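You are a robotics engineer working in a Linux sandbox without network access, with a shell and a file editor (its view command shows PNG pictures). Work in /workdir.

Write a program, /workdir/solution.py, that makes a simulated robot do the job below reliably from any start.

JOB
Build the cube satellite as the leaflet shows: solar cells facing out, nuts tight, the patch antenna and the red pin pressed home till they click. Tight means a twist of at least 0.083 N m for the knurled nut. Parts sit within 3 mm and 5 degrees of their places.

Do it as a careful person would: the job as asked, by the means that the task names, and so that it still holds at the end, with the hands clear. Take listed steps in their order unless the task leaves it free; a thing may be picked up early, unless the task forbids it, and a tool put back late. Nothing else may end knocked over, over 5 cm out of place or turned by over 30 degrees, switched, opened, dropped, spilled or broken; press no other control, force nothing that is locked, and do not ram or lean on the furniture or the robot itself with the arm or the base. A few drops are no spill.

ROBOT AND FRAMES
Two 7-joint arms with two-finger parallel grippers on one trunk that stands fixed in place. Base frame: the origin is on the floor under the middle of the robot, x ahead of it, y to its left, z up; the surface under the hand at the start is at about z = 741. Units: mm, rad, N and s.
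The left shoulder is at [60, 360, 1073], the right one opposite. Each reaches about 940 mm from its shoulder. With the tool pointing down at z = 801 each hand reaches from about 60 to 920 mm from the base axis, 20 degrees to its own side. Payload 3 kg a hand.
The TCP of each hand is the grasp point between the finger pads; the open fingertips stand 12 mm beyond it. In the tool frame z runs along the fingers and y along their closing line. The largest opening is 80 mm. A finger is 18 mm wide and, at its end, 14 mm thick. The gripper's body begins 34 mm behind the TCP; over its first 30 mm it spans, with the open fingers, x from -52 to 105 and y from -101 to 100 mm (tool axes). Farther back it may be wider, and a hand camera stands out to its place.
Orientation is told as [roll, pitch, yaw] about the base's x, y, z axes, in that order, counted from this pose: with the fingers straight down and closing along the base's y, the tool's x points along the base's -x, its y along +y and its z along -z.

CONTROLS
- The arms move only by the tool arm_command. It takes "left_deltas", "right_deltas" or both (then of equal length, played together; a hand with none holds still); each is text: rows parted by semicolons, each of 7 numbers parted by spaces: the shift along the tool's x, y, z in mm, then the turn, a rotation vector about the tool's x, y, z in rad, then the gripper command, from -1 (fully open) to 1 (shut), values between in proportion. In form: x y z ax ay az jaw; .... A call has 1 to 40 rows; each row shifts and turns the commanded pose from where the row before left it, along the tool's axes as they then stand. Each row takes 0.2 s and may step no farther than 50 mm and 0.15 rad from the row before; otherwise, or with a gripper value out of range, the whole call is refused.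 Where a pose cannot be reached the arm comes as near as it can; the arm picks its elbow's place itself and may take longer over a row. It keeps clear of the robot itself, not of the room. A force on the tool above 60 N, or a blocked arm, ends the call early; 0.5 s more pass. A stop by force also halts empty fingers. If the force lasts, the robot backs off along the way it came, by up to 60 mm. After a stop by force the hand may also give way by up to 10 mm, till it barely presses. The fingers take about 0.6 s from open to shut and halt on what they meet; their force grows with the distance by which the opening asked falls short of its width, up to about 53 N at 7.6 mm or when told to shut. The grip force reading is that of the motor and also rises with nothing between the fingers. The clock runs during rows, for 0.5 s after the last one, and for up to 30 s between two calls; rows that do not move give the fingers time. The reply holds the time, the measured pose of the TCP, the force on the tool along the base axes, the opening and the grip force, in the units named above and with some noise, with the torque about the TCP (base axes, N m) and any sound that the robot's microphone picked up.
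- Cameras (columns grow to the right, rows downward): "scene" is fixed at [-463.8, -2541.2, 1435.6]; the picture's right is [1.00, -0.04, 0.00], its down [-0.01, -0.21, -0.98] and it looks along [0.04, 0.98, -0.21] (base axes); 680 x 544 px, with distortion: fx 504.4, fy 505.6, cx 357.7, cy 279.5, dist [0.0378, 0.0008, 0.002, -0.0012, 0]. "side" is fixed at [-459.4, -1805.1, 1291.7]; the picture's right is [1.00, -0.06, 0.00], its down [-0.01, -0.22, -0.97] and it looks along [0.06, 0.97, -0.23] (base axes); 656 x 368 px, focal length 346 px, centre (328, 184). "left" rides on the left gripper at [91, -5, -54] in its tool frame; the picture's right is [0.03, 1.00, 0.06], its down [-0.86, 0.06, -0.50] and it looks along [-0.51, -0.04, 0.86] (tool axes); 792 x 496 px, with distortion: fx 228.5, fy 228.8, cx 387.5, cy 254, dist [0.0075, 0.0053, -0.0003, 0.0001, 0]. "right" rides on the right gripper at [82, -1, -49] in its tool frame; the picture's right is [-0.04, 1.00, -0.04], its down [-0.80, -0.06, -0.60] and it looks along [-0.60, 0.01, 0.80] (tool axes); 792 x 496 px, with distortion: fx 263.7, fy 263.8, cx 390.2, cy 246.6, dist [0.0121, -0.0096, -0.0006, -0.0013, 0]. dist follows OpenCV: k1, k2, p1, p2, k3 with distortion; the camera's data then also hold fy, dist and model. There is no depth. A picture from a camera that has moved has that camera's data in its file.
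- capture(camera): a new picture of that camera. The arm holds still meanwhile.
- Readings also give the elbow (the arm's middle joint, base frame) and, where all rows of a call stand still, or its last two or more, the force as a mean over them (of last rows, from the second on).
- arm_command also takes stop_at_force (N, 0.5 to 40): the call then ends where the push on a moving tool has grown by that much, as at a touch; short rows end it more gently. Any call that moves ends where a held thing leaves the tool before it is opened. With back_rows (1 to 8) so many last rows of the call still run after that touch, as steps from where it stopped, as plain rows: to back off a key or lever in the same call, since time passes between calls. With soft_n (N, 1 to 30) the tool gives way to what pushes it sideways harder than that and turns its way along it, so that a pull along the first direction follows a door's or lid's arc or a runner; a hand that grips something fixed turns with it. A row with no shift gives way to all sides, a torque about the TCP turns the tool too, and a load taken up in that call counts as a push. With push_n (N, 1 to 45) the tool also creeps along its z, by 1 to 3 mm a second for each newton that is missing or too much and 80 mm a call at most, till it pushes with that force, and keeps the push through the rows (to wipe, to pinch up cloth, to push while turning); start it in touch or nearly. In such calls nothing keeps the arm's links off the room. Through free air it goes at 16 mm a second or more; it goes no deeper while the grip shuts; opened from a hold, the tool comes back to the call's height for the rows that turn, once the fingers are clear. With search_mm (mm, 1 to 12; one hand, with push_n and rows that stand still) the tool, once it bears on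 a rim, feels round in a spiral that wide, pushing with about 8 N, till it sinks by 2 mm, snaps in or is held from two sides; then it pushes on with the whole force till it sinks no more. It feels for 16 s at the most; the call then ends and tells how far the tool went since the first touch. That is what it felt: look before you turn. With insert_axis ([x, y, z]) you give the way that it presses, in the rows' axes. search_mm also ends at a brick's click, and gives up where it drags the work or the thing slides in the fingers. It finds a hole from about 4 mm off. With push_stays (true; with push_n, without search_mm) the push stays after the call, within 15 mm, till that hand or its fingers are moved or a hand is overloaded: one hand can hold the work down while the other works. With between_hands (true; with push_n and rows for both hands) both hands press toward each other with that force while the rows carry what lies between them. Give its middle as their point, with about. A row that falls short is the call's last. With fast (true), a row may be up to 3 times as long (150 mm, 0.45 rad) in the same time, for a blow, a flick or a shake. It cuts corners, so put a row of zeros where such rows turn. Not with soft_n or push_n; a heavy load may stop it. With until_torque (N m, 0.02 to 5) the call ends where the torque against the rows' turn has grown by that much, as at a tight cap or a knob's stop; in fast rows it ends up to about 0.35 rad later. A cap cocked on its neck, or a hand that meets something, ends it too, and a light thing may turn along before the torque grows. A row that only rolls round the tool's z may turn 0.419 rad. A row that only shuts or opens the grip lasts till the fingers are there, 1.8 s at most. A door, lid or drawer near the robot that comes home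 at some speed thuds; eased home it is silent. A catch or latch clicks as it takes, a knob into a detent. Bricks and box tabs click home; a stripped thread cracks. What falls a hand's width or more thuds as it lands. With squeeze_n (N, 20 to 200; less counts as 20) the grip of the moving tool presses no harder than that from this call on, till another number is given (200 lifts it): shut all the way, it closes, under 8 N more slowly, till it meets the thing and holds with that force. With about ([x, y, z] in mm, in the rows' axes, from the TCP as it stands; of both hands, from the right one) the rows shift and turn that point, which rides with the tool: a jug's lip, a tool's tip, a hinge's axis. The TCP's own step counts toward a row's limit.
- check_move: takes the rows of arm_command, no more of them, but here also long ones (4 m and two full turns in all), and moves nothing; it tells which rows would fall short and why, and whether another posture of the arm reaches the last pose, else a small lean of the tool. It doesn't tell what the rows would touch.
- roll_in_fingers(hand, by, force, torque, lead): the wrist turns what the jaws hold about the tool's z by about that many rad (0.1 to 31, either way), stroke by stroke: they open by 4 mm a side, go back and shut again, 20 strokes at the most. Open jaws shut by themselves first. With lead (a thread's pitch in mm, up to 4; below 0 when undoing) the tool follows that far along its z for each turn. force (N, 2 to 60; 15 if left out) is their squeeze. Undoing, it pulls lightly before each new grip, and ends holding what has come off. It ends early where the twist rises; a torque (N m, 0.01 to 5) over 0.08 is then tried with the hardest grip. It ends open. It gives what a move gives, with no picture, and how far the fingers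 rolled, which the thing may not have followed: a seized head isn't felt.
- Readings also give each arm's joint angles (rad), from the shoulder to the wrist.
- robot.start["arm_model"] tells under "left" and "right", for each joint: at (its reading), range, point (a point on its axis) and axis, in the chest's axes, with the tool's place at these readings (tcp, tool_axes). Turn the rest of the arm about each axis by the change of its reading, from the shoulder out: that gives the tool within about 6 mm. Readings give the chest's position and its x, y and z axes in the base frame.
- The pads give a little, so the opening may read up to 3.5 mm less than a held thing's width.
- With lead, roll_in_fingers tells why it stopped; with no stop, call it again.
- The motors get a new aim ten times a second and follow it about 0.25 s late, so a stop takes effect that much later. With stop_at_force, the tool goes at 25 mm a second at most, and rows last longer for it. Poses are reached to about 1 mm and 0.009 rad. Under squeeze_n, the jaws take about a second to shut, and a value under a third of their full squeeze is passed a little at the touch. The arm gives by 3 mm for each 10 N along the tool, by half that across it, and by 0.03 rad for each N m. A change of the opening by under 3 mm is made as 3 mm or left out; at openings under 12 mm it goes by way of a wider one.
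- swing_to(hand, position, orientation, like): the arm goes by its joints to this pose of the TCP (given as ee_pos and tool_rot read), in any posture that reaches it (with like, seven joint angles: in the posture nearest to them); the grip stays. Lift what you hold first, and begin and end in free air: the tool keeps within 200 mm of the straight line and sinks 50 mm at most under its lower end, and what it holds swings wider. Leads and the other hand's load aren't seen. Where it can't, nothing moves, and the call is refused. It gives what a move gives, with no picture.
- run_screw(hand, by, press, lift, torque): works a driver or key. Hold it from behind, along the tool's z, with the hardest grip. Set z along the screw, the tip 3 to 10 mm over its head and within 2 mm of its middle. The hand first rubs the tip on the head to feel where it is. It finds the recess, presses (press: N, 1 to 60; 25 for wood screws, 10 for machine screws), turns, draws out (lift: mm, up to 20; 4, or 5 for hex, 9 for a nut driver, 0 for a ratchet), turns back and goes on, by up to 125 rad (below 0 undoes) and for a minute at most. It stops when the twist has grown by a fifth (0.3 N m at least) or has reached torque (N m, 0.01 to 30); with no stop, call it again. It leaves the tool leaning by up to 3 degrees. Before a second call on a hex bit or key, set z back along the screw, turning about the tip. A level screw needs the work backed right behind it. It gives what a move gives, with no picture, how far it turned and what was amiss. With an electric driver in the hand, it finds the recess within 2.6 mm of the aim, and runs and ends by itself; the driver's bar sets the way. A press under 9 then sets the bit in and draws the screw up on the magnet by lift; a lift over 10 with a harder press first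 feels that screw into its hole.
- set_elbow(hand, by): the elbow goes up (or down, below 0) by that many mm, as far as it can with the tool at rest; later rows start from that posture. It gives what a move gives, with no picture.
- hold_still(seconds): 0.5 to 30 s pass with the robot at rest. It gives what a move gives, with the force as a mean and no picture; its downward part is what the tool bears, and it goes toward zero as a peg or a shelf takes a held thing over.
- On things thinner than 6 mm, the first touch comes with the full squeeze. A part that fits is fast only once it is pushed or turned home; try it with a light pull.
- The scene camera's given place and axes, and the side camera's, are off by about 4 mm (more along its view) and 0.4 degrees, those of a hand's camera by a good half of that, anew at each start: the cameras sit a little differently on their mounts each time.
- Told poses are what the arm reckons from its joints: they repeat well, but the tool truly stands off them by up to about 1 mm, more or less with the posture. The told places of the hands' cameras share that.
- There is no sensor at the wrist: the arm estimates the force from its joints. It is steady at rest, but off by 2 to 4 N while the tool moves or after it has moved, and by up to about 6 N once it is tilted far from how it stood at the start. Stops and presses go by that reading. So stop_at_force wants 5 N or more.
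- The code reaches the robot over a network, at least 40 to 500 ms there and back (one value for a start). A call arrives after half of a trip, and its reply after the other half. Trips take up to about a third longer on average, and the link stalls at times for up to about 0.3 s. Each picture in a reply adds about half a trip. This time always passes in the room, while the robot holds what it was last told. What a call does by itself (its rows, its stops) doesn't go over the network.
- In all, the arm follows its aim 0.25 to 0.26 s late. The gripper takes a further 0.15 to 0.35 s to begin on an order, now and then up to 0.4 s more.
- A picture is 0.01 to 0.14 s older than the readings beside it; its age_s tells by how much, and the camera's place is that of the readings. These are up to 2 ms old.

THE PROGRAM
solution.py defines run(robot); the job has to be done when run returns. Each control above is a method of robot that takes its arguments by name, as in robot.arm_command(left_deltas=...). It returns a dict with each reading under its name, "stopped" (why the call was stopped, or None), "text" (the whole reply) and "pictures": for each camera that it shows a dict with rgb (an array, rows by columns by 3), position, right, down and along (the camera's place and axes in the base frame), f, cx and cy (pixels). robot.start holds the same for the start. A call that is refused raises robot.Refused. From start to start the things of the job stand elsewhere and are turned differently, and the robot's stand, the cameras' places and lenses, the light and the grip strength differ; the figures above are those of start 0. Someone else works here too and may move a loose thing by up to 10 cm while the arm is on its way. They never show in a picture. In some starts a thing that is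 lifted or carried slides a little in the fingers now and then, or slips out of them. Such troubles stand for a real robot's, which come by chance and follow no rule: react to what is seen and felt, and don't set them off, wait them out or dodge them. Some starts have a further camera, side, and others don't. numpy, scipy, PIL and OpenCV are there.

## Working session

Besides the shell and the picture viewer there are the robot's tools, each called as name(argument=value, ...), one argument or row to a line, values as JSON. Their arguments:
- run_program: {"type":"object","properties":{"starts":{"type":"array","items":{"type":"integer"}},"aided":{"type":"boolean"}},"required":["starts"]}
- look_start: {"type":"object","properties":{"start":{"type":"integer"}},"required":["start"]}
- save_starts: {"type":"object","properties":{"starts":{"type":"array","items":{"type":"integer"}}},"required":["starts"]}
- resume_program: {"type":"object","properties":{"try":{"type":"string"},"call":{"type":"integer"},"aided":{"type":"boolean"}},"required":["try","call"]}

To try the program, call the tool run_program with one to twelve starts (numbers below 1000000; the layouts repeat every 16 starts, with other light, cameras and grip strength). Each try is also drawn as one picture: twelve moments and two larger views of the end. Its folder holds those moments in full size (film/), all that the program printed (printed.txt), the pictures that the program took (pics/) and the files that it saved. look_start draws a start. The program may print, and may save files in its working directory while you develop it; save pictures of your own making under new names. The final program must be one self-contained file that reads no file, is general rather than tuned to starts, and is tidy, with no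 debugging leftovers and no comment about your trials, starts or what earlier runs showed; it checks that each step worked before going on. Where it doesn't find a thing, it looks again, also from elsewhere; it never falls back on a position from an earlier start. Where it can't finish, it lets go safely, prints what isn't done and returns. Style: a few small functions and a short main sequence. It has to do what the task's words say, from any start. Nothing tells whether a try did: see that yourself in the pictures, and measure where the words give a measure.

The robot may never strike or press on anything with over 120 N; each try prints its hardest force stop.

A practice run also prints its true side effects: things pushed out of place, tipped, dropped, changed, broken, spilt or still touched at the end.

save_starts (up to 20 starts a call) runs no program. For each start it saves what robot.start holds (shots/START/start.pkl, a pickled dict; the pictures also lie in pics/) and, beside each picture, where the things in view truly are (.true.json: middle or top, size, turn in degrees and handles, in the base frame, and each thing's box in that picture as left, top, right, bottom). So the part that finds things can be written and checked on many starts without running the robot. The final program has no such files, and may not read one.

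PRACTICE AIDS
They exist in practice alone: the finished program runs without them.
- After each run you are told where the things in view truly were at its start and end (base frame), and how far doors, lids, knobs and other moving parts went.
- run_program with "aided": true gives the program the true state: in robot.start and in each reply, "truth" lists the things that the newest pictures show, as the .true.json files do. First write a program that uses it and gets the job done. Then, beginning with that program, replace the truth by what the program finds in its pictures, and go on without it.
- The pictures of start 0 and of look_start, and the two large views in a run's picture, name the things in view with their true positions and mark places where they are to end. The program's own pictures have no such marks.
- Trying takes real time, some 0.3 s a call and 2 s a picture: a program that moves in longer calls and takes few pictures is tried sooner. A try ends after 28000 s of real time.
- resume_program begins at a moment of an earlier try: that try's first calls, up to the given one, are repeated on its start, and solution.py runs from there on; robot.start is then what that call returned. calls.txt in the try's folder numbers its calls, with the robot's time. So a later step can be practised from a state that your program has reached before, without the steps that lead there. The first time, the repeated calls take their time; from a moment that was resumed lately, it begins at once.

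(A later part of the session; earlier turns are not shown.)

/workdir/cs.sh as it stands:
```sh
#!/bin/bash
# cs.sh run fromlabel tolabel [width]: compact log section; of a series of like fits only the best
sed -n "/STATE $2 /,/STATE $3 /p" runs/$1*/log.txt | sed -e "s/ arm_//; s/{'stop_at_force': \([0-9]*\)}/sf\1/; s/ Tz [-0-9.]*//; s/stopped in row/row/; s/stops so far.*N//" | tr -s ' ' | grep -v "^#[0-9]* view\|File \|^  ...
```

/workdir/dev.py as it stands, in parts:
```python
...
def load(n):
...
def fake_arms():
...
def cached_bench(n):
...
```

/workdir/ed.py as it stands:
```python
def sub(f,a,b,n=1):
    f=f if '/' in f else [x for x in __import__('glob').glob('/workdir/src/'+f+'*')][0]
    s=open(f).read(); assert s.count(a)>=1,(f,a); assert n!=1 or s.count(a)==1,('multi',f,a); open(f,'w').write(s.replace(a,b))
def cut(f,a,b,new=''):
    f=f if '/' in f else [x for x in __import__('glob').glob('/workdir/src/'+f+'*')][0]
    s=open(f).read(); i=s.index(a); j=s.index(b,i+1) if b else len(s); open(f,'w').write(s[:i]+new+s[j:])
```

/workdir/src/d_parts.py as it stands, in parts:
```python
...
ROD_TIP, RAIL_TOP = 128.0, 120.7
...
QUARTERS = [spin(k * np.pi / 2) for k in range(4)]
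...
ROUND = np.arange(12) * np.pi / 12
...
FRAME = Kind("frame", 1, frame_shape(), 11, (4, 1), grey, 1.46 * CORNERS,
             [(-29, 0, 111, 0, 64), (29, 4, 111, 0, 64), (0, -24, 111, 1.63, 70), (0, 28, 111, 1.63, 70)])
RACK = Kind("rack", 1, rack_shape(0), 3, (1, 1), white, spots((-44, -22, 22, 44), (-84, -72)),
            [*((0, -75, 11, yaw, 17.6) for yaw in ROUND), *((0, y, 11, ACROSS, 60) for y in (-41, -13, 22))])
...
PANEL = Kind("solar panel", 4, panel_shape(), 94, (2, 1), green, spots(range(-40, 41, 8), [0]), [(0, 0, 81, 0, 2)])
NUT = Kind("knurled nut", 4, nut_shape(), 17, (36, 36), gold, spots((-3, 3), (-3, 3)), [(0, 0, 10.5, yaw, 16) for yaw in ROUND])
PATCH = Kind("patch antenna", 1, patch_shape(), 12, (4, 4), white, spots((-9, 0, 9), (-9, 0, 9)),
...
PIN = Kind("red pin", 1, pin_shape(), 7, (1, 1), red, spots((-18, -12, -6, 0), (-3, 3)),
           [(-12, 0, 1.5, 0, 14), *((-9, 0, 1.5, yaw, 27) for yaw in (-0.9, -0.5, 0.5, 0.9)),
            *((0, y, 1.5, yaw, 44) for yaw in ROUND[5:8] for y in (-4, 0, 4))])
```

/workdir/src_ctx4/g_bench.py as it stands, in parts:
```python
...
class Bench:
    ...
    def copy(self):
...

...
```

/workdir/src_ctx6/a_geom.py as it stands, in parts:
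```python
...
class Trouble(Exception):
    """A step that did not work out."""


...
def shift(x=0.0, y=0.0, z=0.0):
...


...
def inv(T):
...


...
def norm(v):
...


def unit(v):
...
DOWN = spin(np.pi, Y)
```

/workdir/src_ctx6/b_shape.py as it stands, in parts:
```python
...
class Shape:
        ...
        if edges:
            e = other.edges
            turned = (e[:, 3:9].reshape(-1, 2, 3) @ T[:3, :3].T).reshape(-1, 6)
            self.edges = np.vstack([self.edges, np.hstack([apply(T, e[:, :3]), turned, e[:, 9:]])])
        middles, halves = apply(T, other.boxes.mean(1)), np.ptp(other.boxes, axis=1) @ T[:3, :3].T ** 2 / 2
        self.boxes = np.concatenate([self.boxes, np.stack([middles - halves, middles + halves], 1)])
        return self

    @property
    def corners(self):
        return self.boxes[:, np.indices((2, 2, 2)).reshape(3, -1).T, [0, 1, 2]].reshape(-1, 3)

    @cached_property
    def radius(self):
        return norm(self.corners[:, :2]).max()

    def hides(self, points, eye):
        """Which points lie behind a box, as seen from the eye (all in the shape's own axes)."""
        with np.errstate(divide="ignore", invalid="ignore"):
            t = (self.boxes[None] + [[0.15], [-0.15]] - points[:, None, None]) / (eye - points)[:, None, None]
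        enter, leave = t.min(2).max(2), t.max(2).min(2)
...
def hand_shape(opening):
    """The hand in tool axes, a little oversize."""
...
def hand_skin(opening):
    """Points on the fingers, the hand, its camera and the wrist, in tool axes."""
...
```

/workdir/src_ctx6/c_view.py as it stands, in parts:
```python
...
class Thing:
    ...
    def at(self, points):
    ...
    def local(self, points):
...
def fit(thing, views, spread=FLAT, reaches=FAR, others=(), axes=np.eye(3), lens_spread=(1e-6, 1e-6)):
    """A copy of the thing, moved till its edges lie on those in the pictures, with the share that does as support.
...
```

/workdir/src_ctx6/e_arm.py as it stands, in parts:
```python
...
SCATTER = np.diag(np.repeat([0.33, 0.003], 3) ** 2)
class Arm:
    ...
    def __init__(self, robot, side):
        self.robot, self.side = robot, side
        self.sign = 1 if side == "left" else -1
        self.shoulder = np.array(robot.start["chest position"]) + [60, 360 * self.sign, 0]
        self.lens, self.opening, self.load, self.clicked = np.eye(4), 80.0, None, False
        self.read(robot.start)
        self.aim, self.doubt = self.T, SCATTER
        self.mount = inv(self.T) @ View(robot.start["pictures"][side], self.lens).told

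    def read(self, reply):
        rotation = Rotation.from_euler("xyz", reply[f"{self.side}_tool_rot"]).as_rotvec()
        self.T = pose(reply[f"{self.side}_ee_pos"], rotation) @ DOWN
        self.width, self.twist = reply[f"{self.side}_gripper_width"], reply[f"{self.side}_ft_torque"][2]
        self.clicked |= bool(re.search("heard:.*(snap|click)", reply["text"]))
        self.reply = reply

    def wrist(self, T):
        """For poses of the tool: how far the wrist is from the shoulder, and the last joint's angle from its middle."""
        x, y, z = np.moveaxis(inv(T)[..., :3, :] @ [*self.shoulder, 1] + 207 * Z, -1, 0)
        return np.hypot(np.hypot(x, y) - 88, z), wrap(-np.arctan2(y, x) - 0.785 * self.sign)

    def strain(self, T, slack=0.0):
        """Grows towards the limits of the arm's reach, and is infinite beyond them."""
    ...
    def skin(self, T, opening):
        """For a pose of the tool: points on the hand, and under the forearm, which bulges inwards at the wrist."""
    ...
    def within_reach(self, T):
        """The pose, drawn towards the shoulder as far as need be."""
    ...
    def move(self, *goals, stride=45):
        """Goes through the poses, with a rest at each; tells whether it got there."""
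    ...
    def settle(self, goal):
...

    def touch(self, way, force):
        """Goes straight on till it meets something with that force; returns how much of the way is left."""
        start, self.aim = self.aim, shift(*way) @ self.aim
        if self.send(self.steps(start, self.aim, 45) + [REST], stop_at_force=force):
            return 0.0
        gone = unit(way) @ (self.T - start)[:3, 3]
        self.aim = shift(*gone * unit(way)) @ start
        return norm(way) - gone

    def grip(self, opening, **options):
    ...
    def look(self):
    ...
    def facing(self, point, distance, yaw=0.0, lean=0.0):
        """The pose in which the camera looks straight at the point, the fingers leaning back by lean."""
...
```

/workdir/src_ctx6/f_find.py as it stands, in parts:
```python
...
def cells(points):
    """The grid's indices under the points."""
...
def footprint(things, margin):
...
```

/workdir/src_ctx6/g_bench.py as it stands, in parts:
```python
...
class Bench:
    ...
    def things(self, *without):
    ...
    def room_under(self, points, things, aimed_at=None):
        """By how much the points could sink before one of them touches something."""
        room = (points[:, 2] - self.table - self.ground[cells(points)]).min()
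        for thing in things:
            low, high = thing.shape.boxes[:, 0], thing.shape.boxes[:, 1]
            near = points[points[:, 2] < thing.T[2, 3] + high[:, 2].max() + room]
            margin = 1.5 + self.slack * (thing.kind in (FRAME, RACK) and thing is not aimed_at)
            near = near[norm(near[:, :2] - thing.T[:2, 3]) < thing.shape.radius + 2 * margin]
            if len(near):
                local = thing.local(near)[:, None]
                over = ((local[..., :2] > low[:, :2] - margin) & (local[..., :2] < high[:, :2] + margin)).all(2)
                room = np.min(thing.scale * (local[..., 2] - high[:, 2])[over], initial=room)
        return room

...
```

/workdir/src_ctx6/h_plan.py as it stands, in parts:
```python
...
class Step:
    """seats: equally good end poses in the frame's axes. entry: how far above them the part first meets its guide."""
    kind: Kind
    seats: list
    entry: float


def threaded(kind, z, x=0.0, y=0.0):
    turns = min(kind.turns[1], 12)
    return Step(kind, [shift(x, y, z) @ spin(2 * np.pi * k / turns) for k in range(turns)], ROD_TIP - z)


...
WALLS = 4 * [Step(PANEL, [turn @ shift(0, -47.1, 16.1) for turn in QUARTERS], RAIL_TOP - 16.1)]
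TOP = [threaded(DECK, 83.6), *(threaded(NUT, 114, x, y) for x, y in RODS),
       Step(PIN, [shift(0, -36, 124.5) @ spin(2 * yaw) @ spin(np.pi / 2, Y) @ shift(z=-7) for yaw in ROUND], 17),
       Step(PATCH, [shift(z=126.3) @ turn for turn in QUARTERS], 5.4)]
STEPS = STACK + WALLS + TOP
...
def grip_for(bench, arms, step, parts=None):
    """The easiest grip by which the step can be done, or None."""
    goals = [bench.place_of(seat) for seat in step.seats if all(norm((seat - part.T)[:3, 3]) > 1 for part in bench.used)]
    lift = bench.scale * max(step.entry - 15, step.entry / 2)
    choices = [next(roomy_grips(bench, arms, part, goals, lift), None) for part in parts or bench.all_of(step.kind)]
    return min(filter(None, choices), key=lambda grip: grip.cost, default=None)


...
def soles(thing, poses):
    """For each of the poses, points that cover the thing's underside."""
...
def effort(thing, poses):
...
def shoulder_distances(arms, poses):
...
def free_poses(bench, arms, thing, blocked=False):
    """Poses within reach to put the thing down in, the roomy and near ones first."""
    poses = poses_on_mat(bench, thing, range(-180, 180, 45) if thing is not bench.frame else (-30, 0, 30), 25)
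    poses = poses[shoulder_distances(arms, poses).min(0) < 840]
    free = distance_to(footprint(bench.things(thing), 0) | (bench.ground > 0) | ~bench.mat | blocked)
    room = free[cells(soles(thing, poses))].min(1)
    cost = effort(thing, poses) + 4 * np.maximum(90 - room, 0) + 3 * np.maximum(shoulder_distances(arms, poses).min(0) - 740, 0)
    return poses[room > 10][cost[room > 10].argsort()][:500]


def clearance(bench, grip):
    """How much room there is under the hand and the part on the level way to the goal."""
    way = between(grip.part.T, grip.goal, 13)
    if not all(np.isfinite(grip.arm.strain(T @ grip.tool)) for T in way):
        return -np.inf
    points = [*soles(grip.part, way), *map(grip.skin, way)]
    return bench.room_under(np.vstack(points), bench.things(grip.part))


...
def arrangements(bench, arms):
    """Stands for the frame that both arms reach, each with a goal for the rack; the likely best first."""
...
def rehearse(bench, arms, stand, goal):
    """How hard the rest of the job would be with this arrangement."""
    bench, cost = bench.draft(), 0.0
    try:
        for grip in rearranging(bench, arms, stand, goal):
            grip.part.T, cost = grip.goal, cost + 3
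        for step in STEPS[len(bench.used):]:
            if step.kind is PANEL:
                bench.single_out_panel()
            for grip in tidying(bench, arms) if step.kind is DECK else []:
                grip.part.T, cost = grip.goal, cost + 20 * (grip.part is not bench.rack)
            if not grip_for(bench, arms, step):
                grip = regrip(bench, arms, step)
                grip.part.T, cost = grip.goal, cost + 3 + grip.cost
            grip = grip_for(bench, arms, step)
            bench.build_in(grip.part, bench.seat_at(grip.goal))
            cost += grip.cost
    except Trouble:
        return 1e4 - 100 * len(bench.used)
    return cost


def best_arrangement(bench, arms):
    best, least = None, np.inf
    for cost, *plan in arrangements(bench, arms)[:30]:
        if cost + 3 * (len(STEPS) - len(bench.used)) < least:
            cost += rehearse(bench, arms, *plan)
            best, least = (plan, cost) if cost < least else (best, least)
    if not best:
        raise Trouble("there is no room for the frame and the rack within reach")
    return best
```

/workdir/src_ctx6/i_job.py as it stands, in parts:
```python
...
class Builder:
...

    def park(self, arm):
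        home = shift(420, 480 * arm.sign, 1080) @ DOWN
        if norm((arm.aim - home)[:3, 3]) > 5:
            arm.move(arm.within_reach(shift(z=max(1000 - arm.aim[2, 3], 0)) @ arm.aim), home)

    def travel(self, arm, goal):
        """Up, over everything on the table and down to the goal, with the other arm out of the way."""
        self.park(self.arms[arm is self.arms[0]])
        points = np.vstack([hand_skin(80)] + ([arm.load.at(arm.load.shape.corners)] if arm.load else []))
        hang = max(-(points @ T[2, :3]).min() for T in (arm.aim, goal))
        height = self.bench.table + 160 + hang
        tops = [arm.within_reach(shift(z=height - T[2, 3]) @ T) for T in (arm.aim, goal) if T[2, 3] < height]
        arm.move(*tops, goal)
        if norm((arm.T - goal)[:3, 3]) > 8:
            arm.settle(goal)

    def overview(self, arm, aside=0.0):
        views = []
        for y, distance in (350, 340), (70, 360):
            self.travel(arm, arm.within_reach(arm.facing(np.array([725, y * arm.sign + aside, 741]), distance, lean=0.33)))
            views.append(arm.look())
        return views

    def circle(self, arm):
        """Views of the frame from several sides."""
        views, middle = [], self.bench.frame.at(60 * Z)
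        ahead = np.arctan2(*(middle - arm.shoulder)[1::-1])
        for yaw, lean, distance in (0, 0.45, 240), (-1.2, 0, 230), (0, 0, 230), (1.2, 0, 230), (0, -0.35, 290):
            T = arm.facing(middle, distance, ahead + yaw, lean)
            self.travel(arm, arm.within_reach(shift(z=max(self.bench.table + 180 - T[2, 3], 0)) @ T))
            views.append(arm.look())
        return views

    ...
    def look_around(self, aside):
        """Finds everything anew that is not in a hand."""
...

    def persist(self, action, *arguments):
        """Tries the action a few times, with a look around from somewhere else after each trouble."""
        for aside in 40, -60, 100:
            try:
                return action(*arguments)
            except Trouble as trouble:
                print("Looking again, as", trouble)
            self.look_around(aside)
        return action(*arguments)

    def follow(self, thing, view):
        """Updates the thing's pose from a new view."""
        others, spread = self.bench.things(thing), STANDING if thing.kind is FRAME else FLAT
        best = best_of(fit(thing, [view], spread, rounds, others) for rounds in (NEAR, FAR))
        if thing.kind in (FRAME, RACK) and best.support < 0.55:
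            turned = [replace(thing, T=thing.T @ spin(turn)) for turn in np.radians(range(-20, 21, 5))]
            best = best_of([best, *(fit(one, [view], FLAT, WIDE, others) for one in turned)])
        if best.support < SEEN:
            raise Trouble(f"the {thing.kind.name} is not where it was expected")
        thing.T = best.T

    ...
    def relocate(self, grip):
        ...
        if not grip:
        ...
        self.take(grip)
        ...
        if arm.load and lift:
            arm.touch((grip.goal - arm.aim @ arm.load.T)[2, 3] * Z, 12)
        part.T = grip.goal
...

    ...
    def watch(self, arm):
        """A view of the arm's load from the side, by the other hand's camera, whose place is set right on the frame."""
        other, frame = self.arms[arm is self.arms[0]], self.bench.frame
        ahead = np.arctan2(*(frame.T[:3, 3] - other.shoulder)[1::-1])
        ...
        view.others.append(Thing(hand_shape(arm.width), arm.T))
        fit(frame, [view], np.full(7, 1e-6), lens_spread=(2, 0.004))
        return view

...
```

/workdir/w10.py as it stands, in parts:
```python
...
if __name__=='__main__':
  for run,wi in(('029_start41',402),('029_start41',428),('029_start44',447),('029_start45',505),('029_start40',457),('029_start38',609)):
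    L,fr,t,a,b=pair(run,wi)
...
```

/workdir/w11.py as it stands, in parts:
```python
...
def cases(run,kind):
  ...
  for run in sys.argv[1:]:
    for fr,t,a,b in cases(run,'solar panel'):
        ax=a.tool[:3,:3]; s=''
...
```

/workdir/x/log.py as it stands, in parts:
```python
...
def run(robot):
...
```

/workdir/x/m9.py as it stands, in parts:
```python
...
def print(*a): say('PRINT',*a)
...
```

View /workdir/v/t.png

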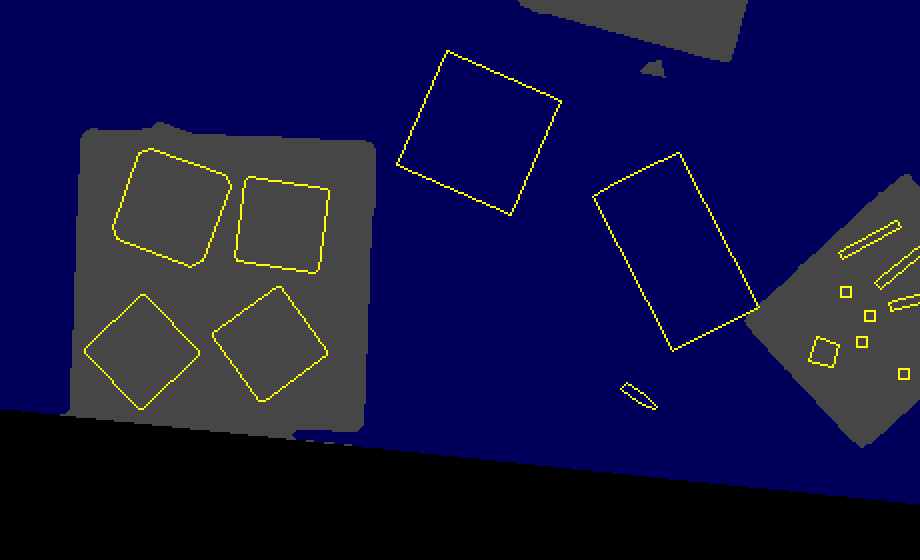

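```bash
cd /workdir && grep -h -B1 "left the tool\| w 0.0 [3-6][0-9]\.[0-9] *$" runs/02[2-9]*/log.txt | grep -B1 "left the tool" | sed -e "s/ arm_//; s/ Tz [-0-9.]*//; s/stopped in row/row/" | tr -s ' ' | cut -c1-170; grep -c "left the tool" runs/02[2-9]*/log.txt | grep -v ":0"; grep -c "squeeze_n': 200" runs/02[2-9]*/log.txt | awk -F: '{s+=$2} END{print s}'
```

```text
#127 r {'squeeze_n': 200} [ 770. -270.2 775.6] F [-0.2 0.5 1.8] w 5.3 36.1 
#128 r [ 756.5 -227.9 932.2] F [0. 0.1 1.3] w 0.0 26.9 row 7 (right hand): the held thing left the tool; the commanded pose is now the measured one
--
#182 l {'squeeze_n': 200} [699.6 310.6 770.5] F [-1.1 -0.5 0.7] w 36.6 36.1 
#183 l [700.2 310.5 891. ] F [-1. 0.1 0.1] w 0.0 25.7 row 4 (left hand): the held thing left the tool; the commanded pose is now the measured one
--
#61 l {'squeeze_n': 200} [650.3 81.1 865.1] F [ 1.4 -0.7 0.9] w 64.4 38.6 
#62 l [650.5 80.9 907. ] F [1. 0.5 0.4] w 51.4 0.0 row 5 (left hand): the held thing left the tool; the commanded pose is now the measured one
--
#326 l {'squeeze_n': 200} [764.1 366.3 796.9] F [-1.1 -0.2 0.7] w 37.7 39.2 
#327 l [763.7 366.6 898. ] F [ 2.2 -0.4 -0.3] w 0.0 30.2 row 3 (left hand): the held thing left the tool; the commanded pose is now the measured one
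--
#70 l {'squeeze_n': 200} [660.6 322.6 759.3] F [ 1.1 -2.6 -0.5] w 36.3 53.0 
#71 l [660. 300.8 915.4] F [ 2.1 -0.4 0.6] w 0.0 37.3 heard: thud | row 6 (left hand): the held thing left the tool; the commanded pose is now the measured one
--
#378 r {'squeeze_n': 200} [ 710.5 -523.8 754.9] F [0.9 0.2 0.9] w 11.7 52.7 
#379 r [673.6 -77.2 955.5] F [0.8 0. 0.8] w 0.0 40.2 heard: thud, thud | row 25 (right hand): the held thing left the tool; the commanded pose is now the measured one
--
#128 l {'squeeze_n': 200} [776.6 228.8 759.3] F [ 1.8 0.6 -0.2] w 38.4 38.0 
#129 l [776.6 228.8 880.3] F [1.4 0.1 0.5] w 0.0 29.5 row 4 (left hand): the held thing left the tool; the commanded pose is now the measured one
--
#48 l {'squeeze_n': 200} [694.3 76.7 854.5] F [2.5 0. 0.4] w 69.3 40.0 
#49 l [665. 68.2 897.1] F [1. 0.6 0.5] w 19.1 0.0 row 15 (left hand): the held thing left the tool; the commanded pose is now the measured one
--
#282 r {'squeeze_n': 200} [ 774.2 -342. 775.9] F [-0.9 -0.1 2. ] w 14.4 45.9 
#283 r [649.4 -19. 932.1] F [-1.1 0.1 0.9] w 0.0 35.7 heard: thud | row 14 (right hand): the held thing left the tool; the commanded pose is now the measured one
--
#37 r {'squeeze_n': 200} [ 814.5 -236.3 763.1] F [-0.4 0.6 1.6] w 5.1 34.5 
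#38 r [ 797.6 -230.5 804.4] F [ 1.3 -0.4 1. ] w 0.0 26.6 row 6 (right hand): the held thing left the tool; the commanded pose is now the measured one
runs/026_start33/log.txt:1
runs/027_start33/log.txt:1
runs/029_start38/log.txt:2
runs/029_start39/log.txt:2
runs/029_start40/log.txt:1
runs/029_start42/log.txt:1
runs/029_start43/log.txt:1
runs/029_start44/log.txt:1
347
```

```bash
cd /workdir && for r in 029_start38 029_start40; do ./cs.sh $r step16 step17 | tail -n +6 | grep -v " 108[01]\.\| 1079\."; done; ./cs.sh 029_start38 step10 rack | head -20
```

```text
#450 r {'squeeze_n': 200} [ 678.5 -374. 768.3] F [ 0.4 0.3 -0.1] w 22.6 38.6 
#451 r [677.9 19. 905.1] F [ 0.5 1. -1.4] w 22.6 39.0 
 fit 625 firm patch antenna [107] sup 0.57 at [678.38 18.7 890.97] -103.5 moved [0.06 0.26 0.01] [-0.01 0.01 -0.04]
 fit 627 follow frame [107] sup 0.65 at [678.52 19.96 749.7 ] -103.6 moved [-0.92 0.48 -0.06] [-0. -0. 0.19]
 fit 629 best_slid patch antenna [107] sup 0.57 at [678.33 18.73 891. ] -103.5 moved [0.05 0.21 0.04] [-0.07 0.1 -0.01]
#453 r [677.9 20.6 894.8] F [ 1.9 0.7 -0.4] w 22.6 38.8 
#454 r sf12 [678. 20.9 881.5] F [1.2 0.9 2.9] w 22.6 39.5 heard: snap
#455 r [678.3 20.8 880.4] F [0.6 2. 0.4] w 31.4 0.0 
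#456 r [678.2 20.7 929.8] F [ 1.5 0.1 -1.4] w 31.4 0.1 
#457 r [678.2 20.6 930.3] F [ 1.6 1.2 -2.3] w 79.5 0.1 
 true satellite frame [678.0, 20.0, 809.0] -104.0 0 [750.0, 868.0]
 true antenna deck [679.0, 21.0, 850.0] -103.0 0 [827.0, 873.0]
=== STATE step17 call 457 t 1016.1 1062.8 real 1989
#420 r {'squeeze_n': 200} [ 664.7 -302.4 758.6] F [-0.5 -1.2 -0.5] w 24.2 37.8 
#421 r [609.5 70.7 904.4] F [ 1.3 -1.1 0.7] w 24.2 38.3 
 fit 473 firm patch antenna [95] sup 0.81 at [614.97 70.74 889.08] 179.3 moved [ 0.6 -0.14 -0.02] [-0.02 0.03 0.25]
 fit 475 follow frame [95] sup 0.64 at [616.53 70.68 739.4 ] 89.1 moved [ 0.33 0.07 -0.06] [0. 0. 0.47]
 fit 479 best_slid patch antenna [95] sup 0.82 at [614.42 70.7 888.67] 179.2 moved [ 0.31 -0.08 2.93] [0.06 3.46 0.17]
#423 r [611.3 70.9 891.9] F [-0.4 -0.5 0.1] w 24.2 38.1 
#424 r sf12 [611.5 70.9 881.1] F [ 0.2 -1.1 5.7] w 24.2 38.2 
#425 r [611.3 70.7 881.1] F [-0.9 -2. 0.7] w 33.1 0.1 
#426 r [611.1 71. 928.4] F [-0.2 -0.7 -0.4] w 33.1 0.0 
#427 r [611.1 71. 928.4] F [ 0.2 -0.9 -0.2] w 79.8 0.0 
#428 r [615.5 70.8 947.8] F [-1.6 -1.1 -1.4] w 0.0 29.4 
#429 r [617. 70.6 948.2] F [-2. -1.2 -0.3] w 0.0 29.1 
#430 r sf8 [617.5 71.3 890.5] F [-0.4 -0.8 1.3] w 0.0 29.2 row 3 (right hand): FORCE
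#431 r {'push_n': 15} [617.7 71.3 890.2] F [-5.2 -4.2 15.3] w 0.0 29.8 
#432 r {'push_n': 30} [617.5 71.1 889.3] F [-10.9 -10.1 30. ] w 0.0 29.7 heard: snap
#433 r [616.7 71.3 929.7] F [ 0.5 -1.2 0. ] w 0.0 30.2 
#434 r [616.9 70.9 948.4] F [-1.6 -1.7 0.5] w 0.0 29.4 
#435 r [616.9 70.9 948.4] F [-1.7 -1.6 0.4] w 80.0 0.0 
 true satellite frame [616.0, 71.0, 803.0] 89.0 0 [740.0, 866.0]
 true antenna deck [616.0, 71.0, 847.0] 89.0 0 [823.0, 871.0]
=== STATE step17 call 435 t 1043.7 1116.0 real 1763
=== STATE step10 call 320 t 732.6 743.9 real 1286
=== STATE rack call 320 t 732.6 743.9 real 1286
```

```bash
cd /workdir && export OMP_NUM_THREADS=1 && python3 - <<'E'
from ed import *
# --- parts
sub('d_','''             [(-29, 0, 111, 0, 64), (29, 4, 111, 0, 64), (0, -24, 111, 1.63, 70), (0, 28, 111, 1.63, 70)])''',
'''             [(x, y, tips, yaw, width) for tips in (98, 111)
              for x, y, yaw, width in ((-29, 0, 0, 64), (29, 4, 0, 64), (0, -24, 1.63, 70), (0, 28, 1.63, 70))])''')
sub('d_','[(-12, 0, 1.5, 0, 14), *(','[(-12, 0, 1.5, 0, 14), (-16, 0, 1.5, 0, 14), *(')
# --- arm
sub('e_','''        self.aim, self.doubt = self.T, SCATTER
        self.mount =''','''        self.aim, self.doubt, self.posture = self.T, SCATTER, self.joints
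        self.mount =''')
sub('e_','''        self.width, self.twist = reply[f"{self.side}_gripper_width"], reply[f"{self.side}_ft_torque"][2]
''','''        self.width, self.joints = reply[f"{self.side}_gripper_width"], reply[f"{self.side}_joint angles"]
''')
sub('e_','''    def wrist(self, T):''','''    @property
    def twisted(self):
        return abs(self.joints[2]) > 0.8

    def wrist(self, T):''')
sub('e_','''    def touch(self, way, force):''','''    def swing(self, goal):
        """Goes to the pose by the joints, back to a posture like the first one."""
        angles = Rotation.from_matrix((goal @ DOWN)[:3, :3]).as_euler("xyz")
        self.read(self.robot.swing_to(hand=self.side, position=goal[:3, 3].tolist(), orientation=angles.tolist(),
                                      like=list(self.posture)))
        self.aim, self.doubt = self.T, SCATTER

    def touch(self, way, force):''')
# --- plan
sub('h_','''    """seats: equally good end poses in the frame's axes. entry: how far above them the part first meets its guide."""
    kind: Kind
    seats: list
    entry: float
''','''    """seats: equally good end poses in the frame's axes. entry: how far above them the part first meets its guide.

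    bite: how far it has to be led on from there before it may be let go.
    """
    kind: Kind
    seats: list
    entry: float
    bite: float = 11.0
''')
sub('h_','def threaded(kind, z, x=0.0, y=0.0):','def threaded(kind, z, x=0.0, y=0.0, bite=11.0):')
sub('h_','for k in range(turns)], ROD_TIP - z)','for k in range(turns)], ROD_TIP - z, bite)')
sub('h_','threaded(NUT, 114, x, y)','threaded(NUT, 114, x, y, 4)')
sub('h_','for yaw in ROUND], 17),','for yaw in ROUND], 17, 10),')
sub('h_','for turn in QUARTERS], 5.4)]','for turn in QUARTERS], 5.4, 3)]')
sub('h_','lift = bench.scale * max(step.entry - 15, step.entry / 2)','lift = bench.scale * step.entry - step.bite - 4')
sub('h_','''    poses = poses[shoulder_distances(arms, poses).min(0) < 840]
''','''    poses = poses[(shoulder_distances(arms, poses).min(0) < 840) & (abs(poses[:, 1, 3]) < 590)]
''')
sub('h_','''    points = [*soles(grip.part, way), *map(grip.skin, way)]
    return bench.room_under(np.vstack(points), bench.things(grip.part))
''','''    swept = np.vstack(soles(grip.part, way))
    points = [swept[~footprint([grip.part], 4)[cells(swept)]], *map(grip.skin, way)]
    return bench.room_under(np.vstack(points), bench.things(grip.part))
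''')
sub('h_','''            grip.part.T, cost = grip.goal, cost + 3
        for step''','''            far = effort(grip.part, grip.goal[None])[0] / 100 - clearance(bench, grip) / 5
            grip.part.T, cost = grip.goal, cost + 3 + far * (grip.part.kind is FRAME)
        for step''')
E
python3 u3.py
```

```text
0 238s [726. 631.] >fra r3 >rac r13 >fra r3 | <fra r6 <rac r5 <fra r6 > r2 re:r13 242s
17 126s [705. 662.] >spa r1 >red l1 >fra r3 >rac r12 >fra r3 | ba:l9 <rac l7 re:r13 128s
18 7s [698. 719.] >rac r12 >fra l6 | ba:l12 co:l4 <rac r2 > l1 re:l13 9s
19 20s [649. 742.] >fra l3 >rac l12 >fra l3 | <rac r2 > r1 re:r13 25s
20 7s [617. 725.] >fra l3 >rac r14 | <rac r6 > r1 re:r13 8s
21 21s [657. 730.] >red r1 >rac r19 >fra l3 | <rac r2 re:r13 23s
22 14s [712. 722.] >fra l3 >red r10 >fra l3 | ba:l5 co:l10 > r1 re:l13 23s
23 88s [707. 676.] >fra l3 >rac l15 >fra l3 | <rac r8 > r3 re:r13 90s
24 16s [666. 718.] >red l1 >fra l4 >rac r12 | <rac r4 re:r13 17s
Still running in the background as job /tmp/bash_jobs.1000/d1dd246a11ba (pid 6626).
```

```bash
cd /workdir && tail -6 /tmp/bash_jobs.1000/d1dd246a11ba/stdout; export OMP_NUM_THREADS=1; cat > w9.py <<'E'
from u3 import *
import cProfile,pstats
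B=cached_bench(23)
cProfile.run('best_arrangement(B,A)','/tmp/p')
pstats.Stats('/tmp/p').sort_stats('cumtime').print_stats(22)
E
python3 w9.py | grep -v "^$" | cut -c1-130 | tail -24
```

```text
25 29s [708. 644.] >fra r3 >rac r12 >fra l3 | <rac r3 > l6 re:l13 32s
27 18s [680. 721.] >rac r12 >fra l3 | <rac r2 > l5 re:l13 22s
28 25s [626. 732.] >spa r1 >fra l3 >rac r12 >fra l3 | sp:r6 <rac r3 re:l13 29s
29 38s [729. 689.] >rac r12 >fra r3 | <rac r8 > l10 re:l13 45s
30 5s [724. 694.] >red r1 >rac r12 >fra l14 | <rac r2 > r1 re:r13 7s
31 10s [694. 724.] >red l1 >fra r3 >rac r12 >fra l3 | sp:l5 <rac r2 > l2 re:r13 13s
   List reduced from 254 to 22 due to restriction <22>
   ncalls  tottime  percall  cumtime  percall filename:lineno(function)
        1    0.000    0.000   93.356   93.356 {built-in method builtins.exec}
        1    0.000    0.000   93.355   93.355 <string>:1(<module>)
        1    0.001    0.001   93.355   93.355 /workdir/src/h_plan.py:277(best_arrangement)
       29    0.010    0.000   88.725    3.059 /workdir/src/h_plan.py:254(rehearse)
     5546    0.504    0.000   80.037    0.014 /workdir/src/h_plan.py:77(roomy_grips)
     5099    0.007    0.000   68.162    0.013 {built-in method builtins.next}
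    37196   33.694    0.001   61.758    0.002 /workdir/src/g_bench.py:96(room_under)
      191    0.015    0.000   61.311    0.321 /workdir/src/h_plan.py:220(rearranging)
      116    0.008    0.000   48.626    0.419 /workdir/src/h_plan.py:157(carry_to)
      305    0.002    0.000   44.571    0.146 /workdir/src/h_plan.py:148(drag_to)
      403    0.004    0.000   44.562    0.111 /workdir/src/h_plan.py:150(<genexpr>)
       46    0.001    0.000   39.209    0.852 /workdir/src/h_plan.py:231(frame_aside)
      208    0.000    0.000   31.641    0.152 /workdir/src/h_plan.py:242(<lambda>)
     1054    0.027    0.000   25.076    0.024 /workdir/src/h_plan.py:86(grip_for)
       80    0.001    0.000   22.271    0.278 /workdir/src/h_plan.py:248(tidying)
  1549306   20.955    0.000   20.955    0.000 {method 'reduce' of 'numpy.ufunc' objects}
    48361    0.038    0.000   15.250    0.000 {method 'all' of 'numpy.ndarray' objects}
     2755    1.810    0.001   10.459    0.004 /workdir/src/h_plan.py:64(grips)
    41456    0.150    0.000   10.310    0.000 /workdir/src/h_plan.py:49(skin)
    41456    1.902    0.000   10.097    0.000 /workdir/src/e_arm.py:45(skin)
77669/77270    0.048    0.000    9.577    0.000 {built-in method builtins.any}
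```

View /workdir/v/t.png

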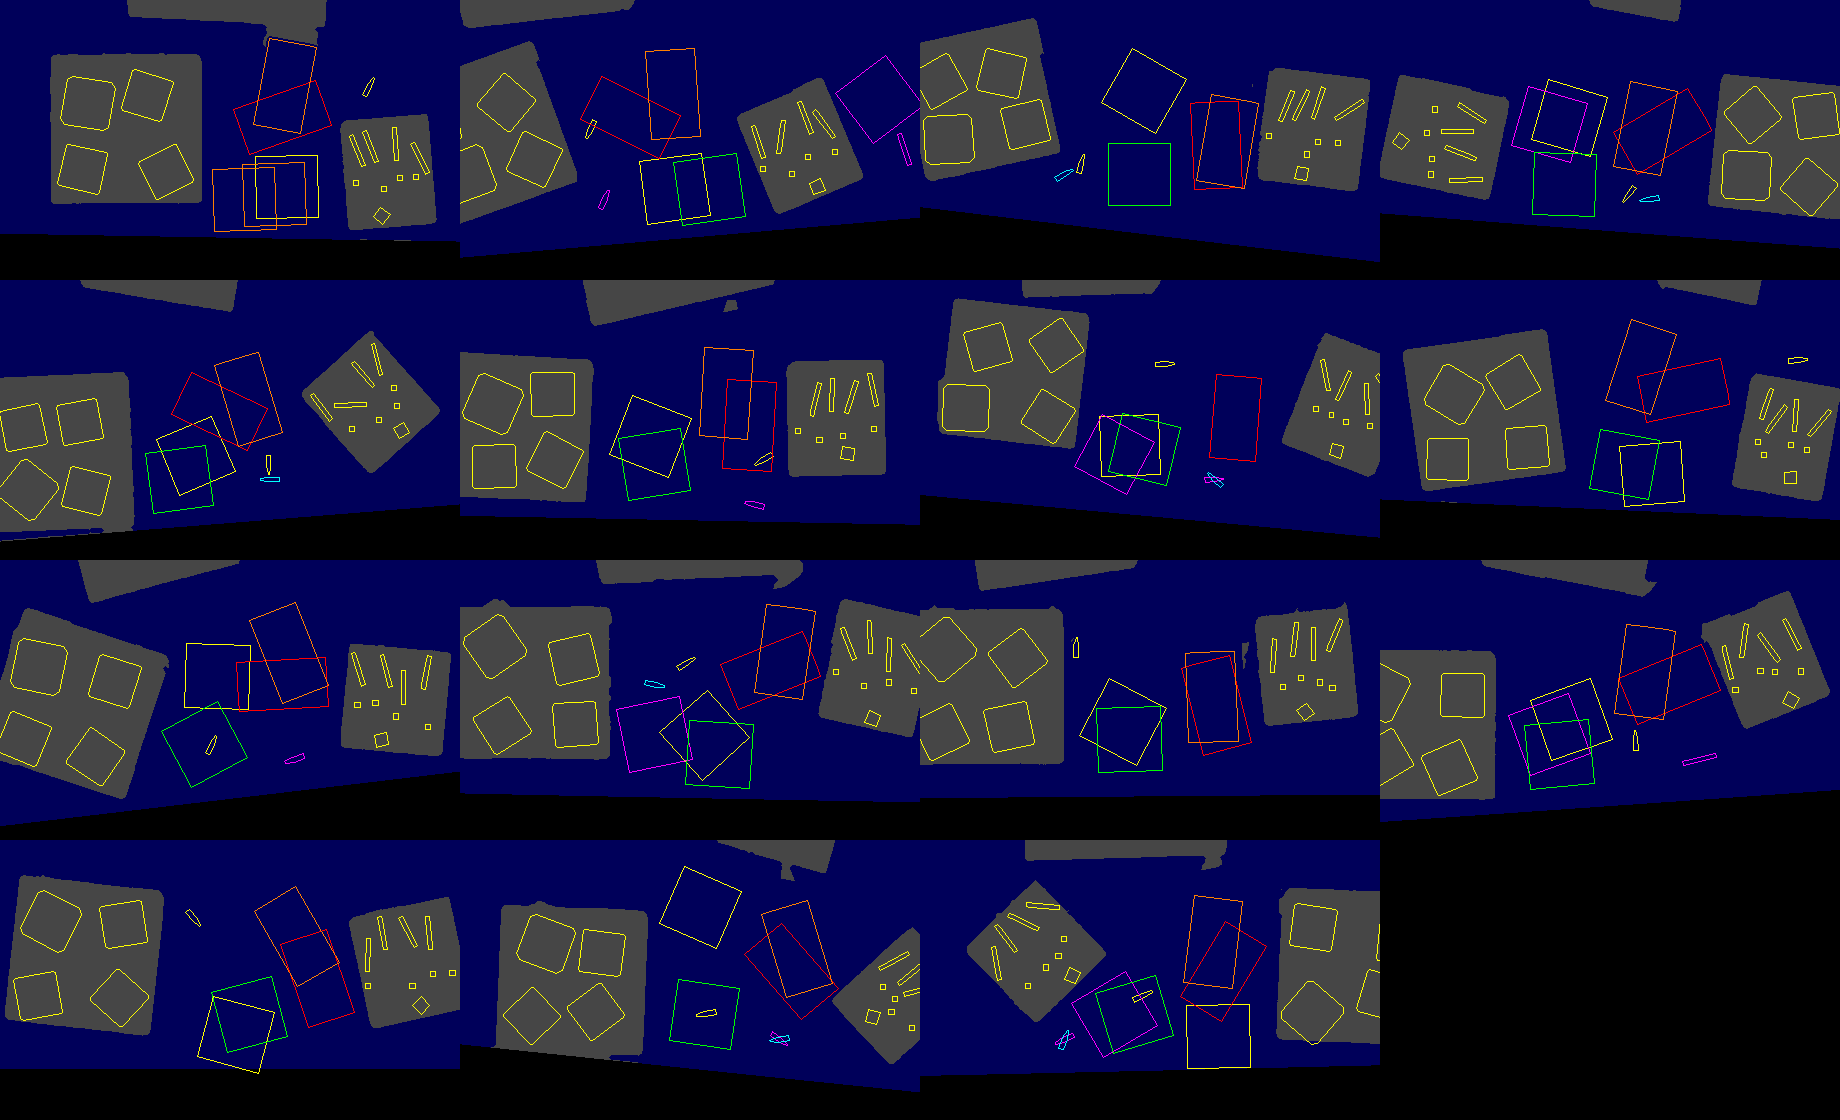

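```bash
cd /workdir && export OMP_NUM_THREADS=1 && python3 - <<'E'
from ed import *
cut('g_','''            low, high = thing.shape.boxes[:, 0]''','''        return room''','''            low, high = thing.shape.boxes.transpose(1, 2, 0)
            near = points[points[:, 2] < thing.T[2, 3] + high[2].max() + room]
            margin = 1.5 + self.slack * (thing.kind in (FRAME, RACK) and thing is not aimed_at)
            near = near[np.hypot(*(near[:, :2] - thing.T[:2, 3]).T) < thing.shape.radius + 2 * margin]
            if len(near):
                x, y, z = thing.local(near).T[..., None]
                over = (x > low[0] - margin) & (x < high[0] + margin) & (y > low[1] - margin) & (y < high[1] + margin)
                room = np.min(thing.scale * (z - high[2])[over], initial=room)
''')
cut('h_','def best_arrangement',None,'''def best_arrangement(bench, arms):
    plans, costs = arrangements(bench, arms)[:30], []
    for cost, *plan in plans:
        if sum(one < 1e3 for one in costs) == 10 or cost + 3 * (len(STEPS) - len(bench.used)) > min(costs, default=np.inf):
            break
        costs.append(cost + rehearse(bench, arms, *plan))
    if not costs:
        raise Trouble("there is no room for the frame and the rack within reach")
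    return plans[np.argmin(costs)][1:]
''')
cut('i_','    def park(self, arm):','    def circle','''    def park(self, arm):
        home = shift(420, 480 * arm.sign, 1080) @ DOWN
        if arm.aim[2, 3] < 950:
            arm.move(arm.within_reach(shift(z=1000 - arm.aim[2, 3]) @ arm.aim))
        if norm((arm.aim - home)[:3, 3]) > 5:
            arm.move(home)
        if norm((arm.T - home)[:3, 3]) > 20 or arm.twisted:
            arm.swing(home)

    def travel(self, arm, goal):
        """Up, over everything on the table and down to the goal, with the other arm out of the way."""
        self.park(self.arms[arm is self.arms[0]])
        if arm.twisted and not arm.load:
            self.park(arm)
        points = np.vstack([hand_skin(80)] + ([arm.load.at(arm.load.shape.corners)] if arm.load else []))
        hang = max(-(points @ T[2, :3]).min() for T in (arm.aim, goal))
        height = self.bench.table + 160 + hang
        tops = [arm.within_reach(shift(z=height - T[2, 3]) @ T) for T in (arm.aim, goal) if T[2, 3] < height]
        arm.move(*tops, goal)
        if norm((arm.T - goal)[:3, 3]) > 8:
            arm.settle(goal)

    def overview(self, arm, aside=0.0):
        views = []
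        for y, distance in (350, 340), (70, 360):
            self.travel(arm, arm.within_reach(arm.facing(np.array([725, y * arm.sign + aside, 741]), distance, lean=0.33)))
            views.append(arm.look())
        return views

''')
cut('i_','    def persist(','    def follow','''    def persist(self, action, *arguments):
        """Tries the action a few times, with a look around from somewhere else after each trouble."""
        for aside in 0, 40, -60, 140, -160, 10:
            try:
                if aside:
                    self.look_around(aside)
                return action(*arguments)
            except Trouble as trouble:
                print("Trouble:", trouble)
        raise Failure("the troubles do not end")

''')
sub('a_','''    """A step that did not work out."""
''','''    """A step that did not work out, but may be tried again."""


class Failure(Exception):
    """The job cannot go on."""
''')
sub('i_','(grip.goal - arm.aim @ arm.load.T)[2, 3] * Z, 12)','(grip.goal - arm.aim @ arm.load.T)[2, 3] * Z, 25 if part.kind is FRAME else 10)')
cut('i_','''        other, frame = self.arms[arm is self.arms[0]], self.bench.frame''','''        fit(frame, [view], np.full''','''        other, frame, hand = self.arms[arm is self.arms[0]], self.bench.frame, Thing(hand_shape(arm.width), arm.T)
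        ahead = np.arctan2(*(frame.T[:3, 3] - other.shoulder)[1::-1])

        def merit(T):
            eye = hand.local((T @ other.mount)[:3, 3])
            hidden = hand.shape.hides(arm.load.at(arm.load.shape.edges[:, :3]), eye).mean()
            gap = norm(other.skin(T, 80)[::9] - arm.skin(arm.T, 0)[::9, None]).min()
            return (1 - hidden) * abs(unit(eye)[1]) * min(gap / 130, 1) - other.strain(T)

        other.move(max((other.facing(frame.at(140 * Z), 330, ahead - other.sign * turn, -0.7)
                        for turn in (-0.1, 0.3, 0.7, 1.1, 1.5)), key=merit))
        view = other.look()
        self.park(other)
        view.lens = view.lens.copy()
        view.others.append(hand)
''')
E
cat > w9.py <<'E'
from w11 import *
A=fake_arms()
import zlib
for run,kind in(('029_start39','knurled nut'),('029_start39','solar panel'),('029_start41','solar panel'),('029_start41','red pin'),('029_start44','red pin'),('029_start45','red pin')):
  st=pickle.loads(zlib.decompress(list(pickle.load(open(f'runs/{run}/states.pkl','rb')).values())[0]))
  for a,d in zip(A,st['arms']): a.mount=d['mount']
  for frame,t,a,b in cases(run,kind):
    arm,other=A if a.side=='left' else A[::-1]; hand=Thing(hand_shape(5),a.tool); load=replace(t,T=inv(a.tool)@t.T)
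    ahead = np.arctan2(*(frame.T[:3, 3] - other.shoulder)[1::-1]); s=''
    for T in [b.tool]+[other.facing(frame.at(140 * Z), 330, ahead - other.sign * turn, -0.7) for turn in (-0.1, 0.3, 0.7, 1.1, 1.5)]:
        eye = hand.local((T @ other.mount)[:3, 3])
        hidden = hand.shape.hides(load.at(load.shape.edges[:, :3]), eye).mean()
        gap = norm(other.skin(T, 80)[::9] - arm.skin(a.tool, 0)[::9, None]).min()
        s+=' | %.2f %.2f %3.0f %.1f'%(1-hidden,abs(unit(eye)[1]),gap,other.strain(T))
    print(run[-2:],kind[:3],s,T[:3,3].round(),other.skin(T,80)[:,2].min().round())
E
python3 w9.py
```

```text
39 knu  | 0.00 0.72  43 0.0 | 0.00 0.72  57 0.0 | 0.02 0.40  99 0.0 | 0.15 0.03 158 0.0 | 0.02 0.33 167 0.0 | 0.00 0.63 163 0.8 [773. 139. 958.] 912.0
39 knu  | 0.00 0.82   8 0.0 | 0.00 0.83  22 0.0 | 0.00 0.51  59 0.0 | 0.10 0.08 103 0.0 | 0.02 0.36 107 0.0 | 0.00 0.71 106 0.8 [773. 140. 958.] 912.0
39 knu  | 0.00 0.85 135 0.0 | 0.08 0.14  80 0.0 | 0.02 0.47 117 0.0 | 0.00 0.75 153 0.0 | 0.00 0.93 134 0.0 | 0.00 1.00 125 0.8 [772. 140. 958.] 912.0
39 knu  | 0.02 0.44 109 0.0 | 0.00 0.51  54 0.0 | 0.06 0.15  77 0.0 | 0.03 0.25 111 0.0 | 0.00 0.62  94 0.0 | 0.00 0.89  67 0.7 [771. 141. 958.] 912.0
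39 sol  | 0.89 0.94  96 0.0 | 0.89 0.94 112 0.0 | 0.85 0.76  74 0.0 | 0.81 0.48 127 0.0 | 0.84 0.11 144 0.0 | 0.81 0.29 126 0.9 [775. 139. 958.] 912.0
39 sol  | 0.91 0.98  58 0.0 | 0.81 0.26  68 0.0 | 0.83 0.63  37 0.0 | 0.89 0.90  69 0.0 | 0.92 1.00  69 0.0 | 0.88 0.88  71 0.8 [774. 140. 958.] 912.0
39 sol  | 0.89 0.90  57 0.0 | 0.89 0.90  70 0.0 | 0.80 0.62  79 0.0 | 0.82 0.25 114 0.0 | 0.84 0.15 130 0.0 | 0.81 0.51 134 0.8 [773. 139. 958.] 912.0
39 sol  | 0.91 0.99 137 0.0 | 0.82 0.47 110 0.0 | 0.86 0.76 101 0.0 | 0.89 0.94 144 0.0 | 0.92 1.00 150 0.0 | 0.89 0.94 146 0.8 [773. 138. 958.] 912.0
41 sol  | 0.92 1.00  66 0.0 | 0.81 0.35  74 0.0 | 0.85 0.71  46 0.0 | 0.90 0.95  69 0.0 | 0.91 0.98  71 0.0 | 0.87 0.82  87 0.7 [761. 123. 958.] 912.0
41 sol  | 0.88 0.83  71 0.0 | 0.88 0.83  84 0.0 | 0.82 0.52  94 0.0 | 0.83 0.12 127 0.0 | 0.83 0.27 143 0.0 | 0.84 0.60 141 0.7 [761. 123. 958.] 912.0
41 sol  | 0.92 1.00 153 0.0 | 0.82 0.57 124 0.0 | 0.88 0.82 113 0.0 | 0.91 0.97 155 0.0 | 0.92 0.99 161 0.0 | 0.89 0.90 158 0.7 [761. 123. 958.] 912.0
41 sol  | 0.89 0.91 110 0.0 | 0.89 0.91 103 0.0 | 0.85 0.71  78 0.0 | 0.82 0.40 130 0.0 | 0.99 0.03 148 0.0 | 0.82 0.37 125 0.6 [760. 124. 958.] 912.0
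41 red  | 0.00 0.82  98 0.0 | 0.22 0.09   2 0.0 | 0.17 0.45  14 0.0 | 0.13 0.73  69 0.0 | 0.16 0.91 107 0.0 | 0.55 0.97 123 0.0 [ 726. -238. 1007.] 961.0
44 red  | 0.37 0.96  50 0.0 | 0.40 0.97  62 0.0 | 0.63 0.96 104 0.0 | 0.71 0.83 144 0.0 | 0.72 0.57 177 0.0 | 0.83 0.23 193 0.0 [709. 298. 997.] 951.0
45 red  | 0.76 0.62 169 0.0 | 0.85 0.24 148 0.0 | 0.93 0.14 184 0.0 | 0.79 0.48 186 0.0 | 0.75 0.75 162 0.0 | 0.74 0.92 145 0.0 [754. 180. 999.] 953.0
```

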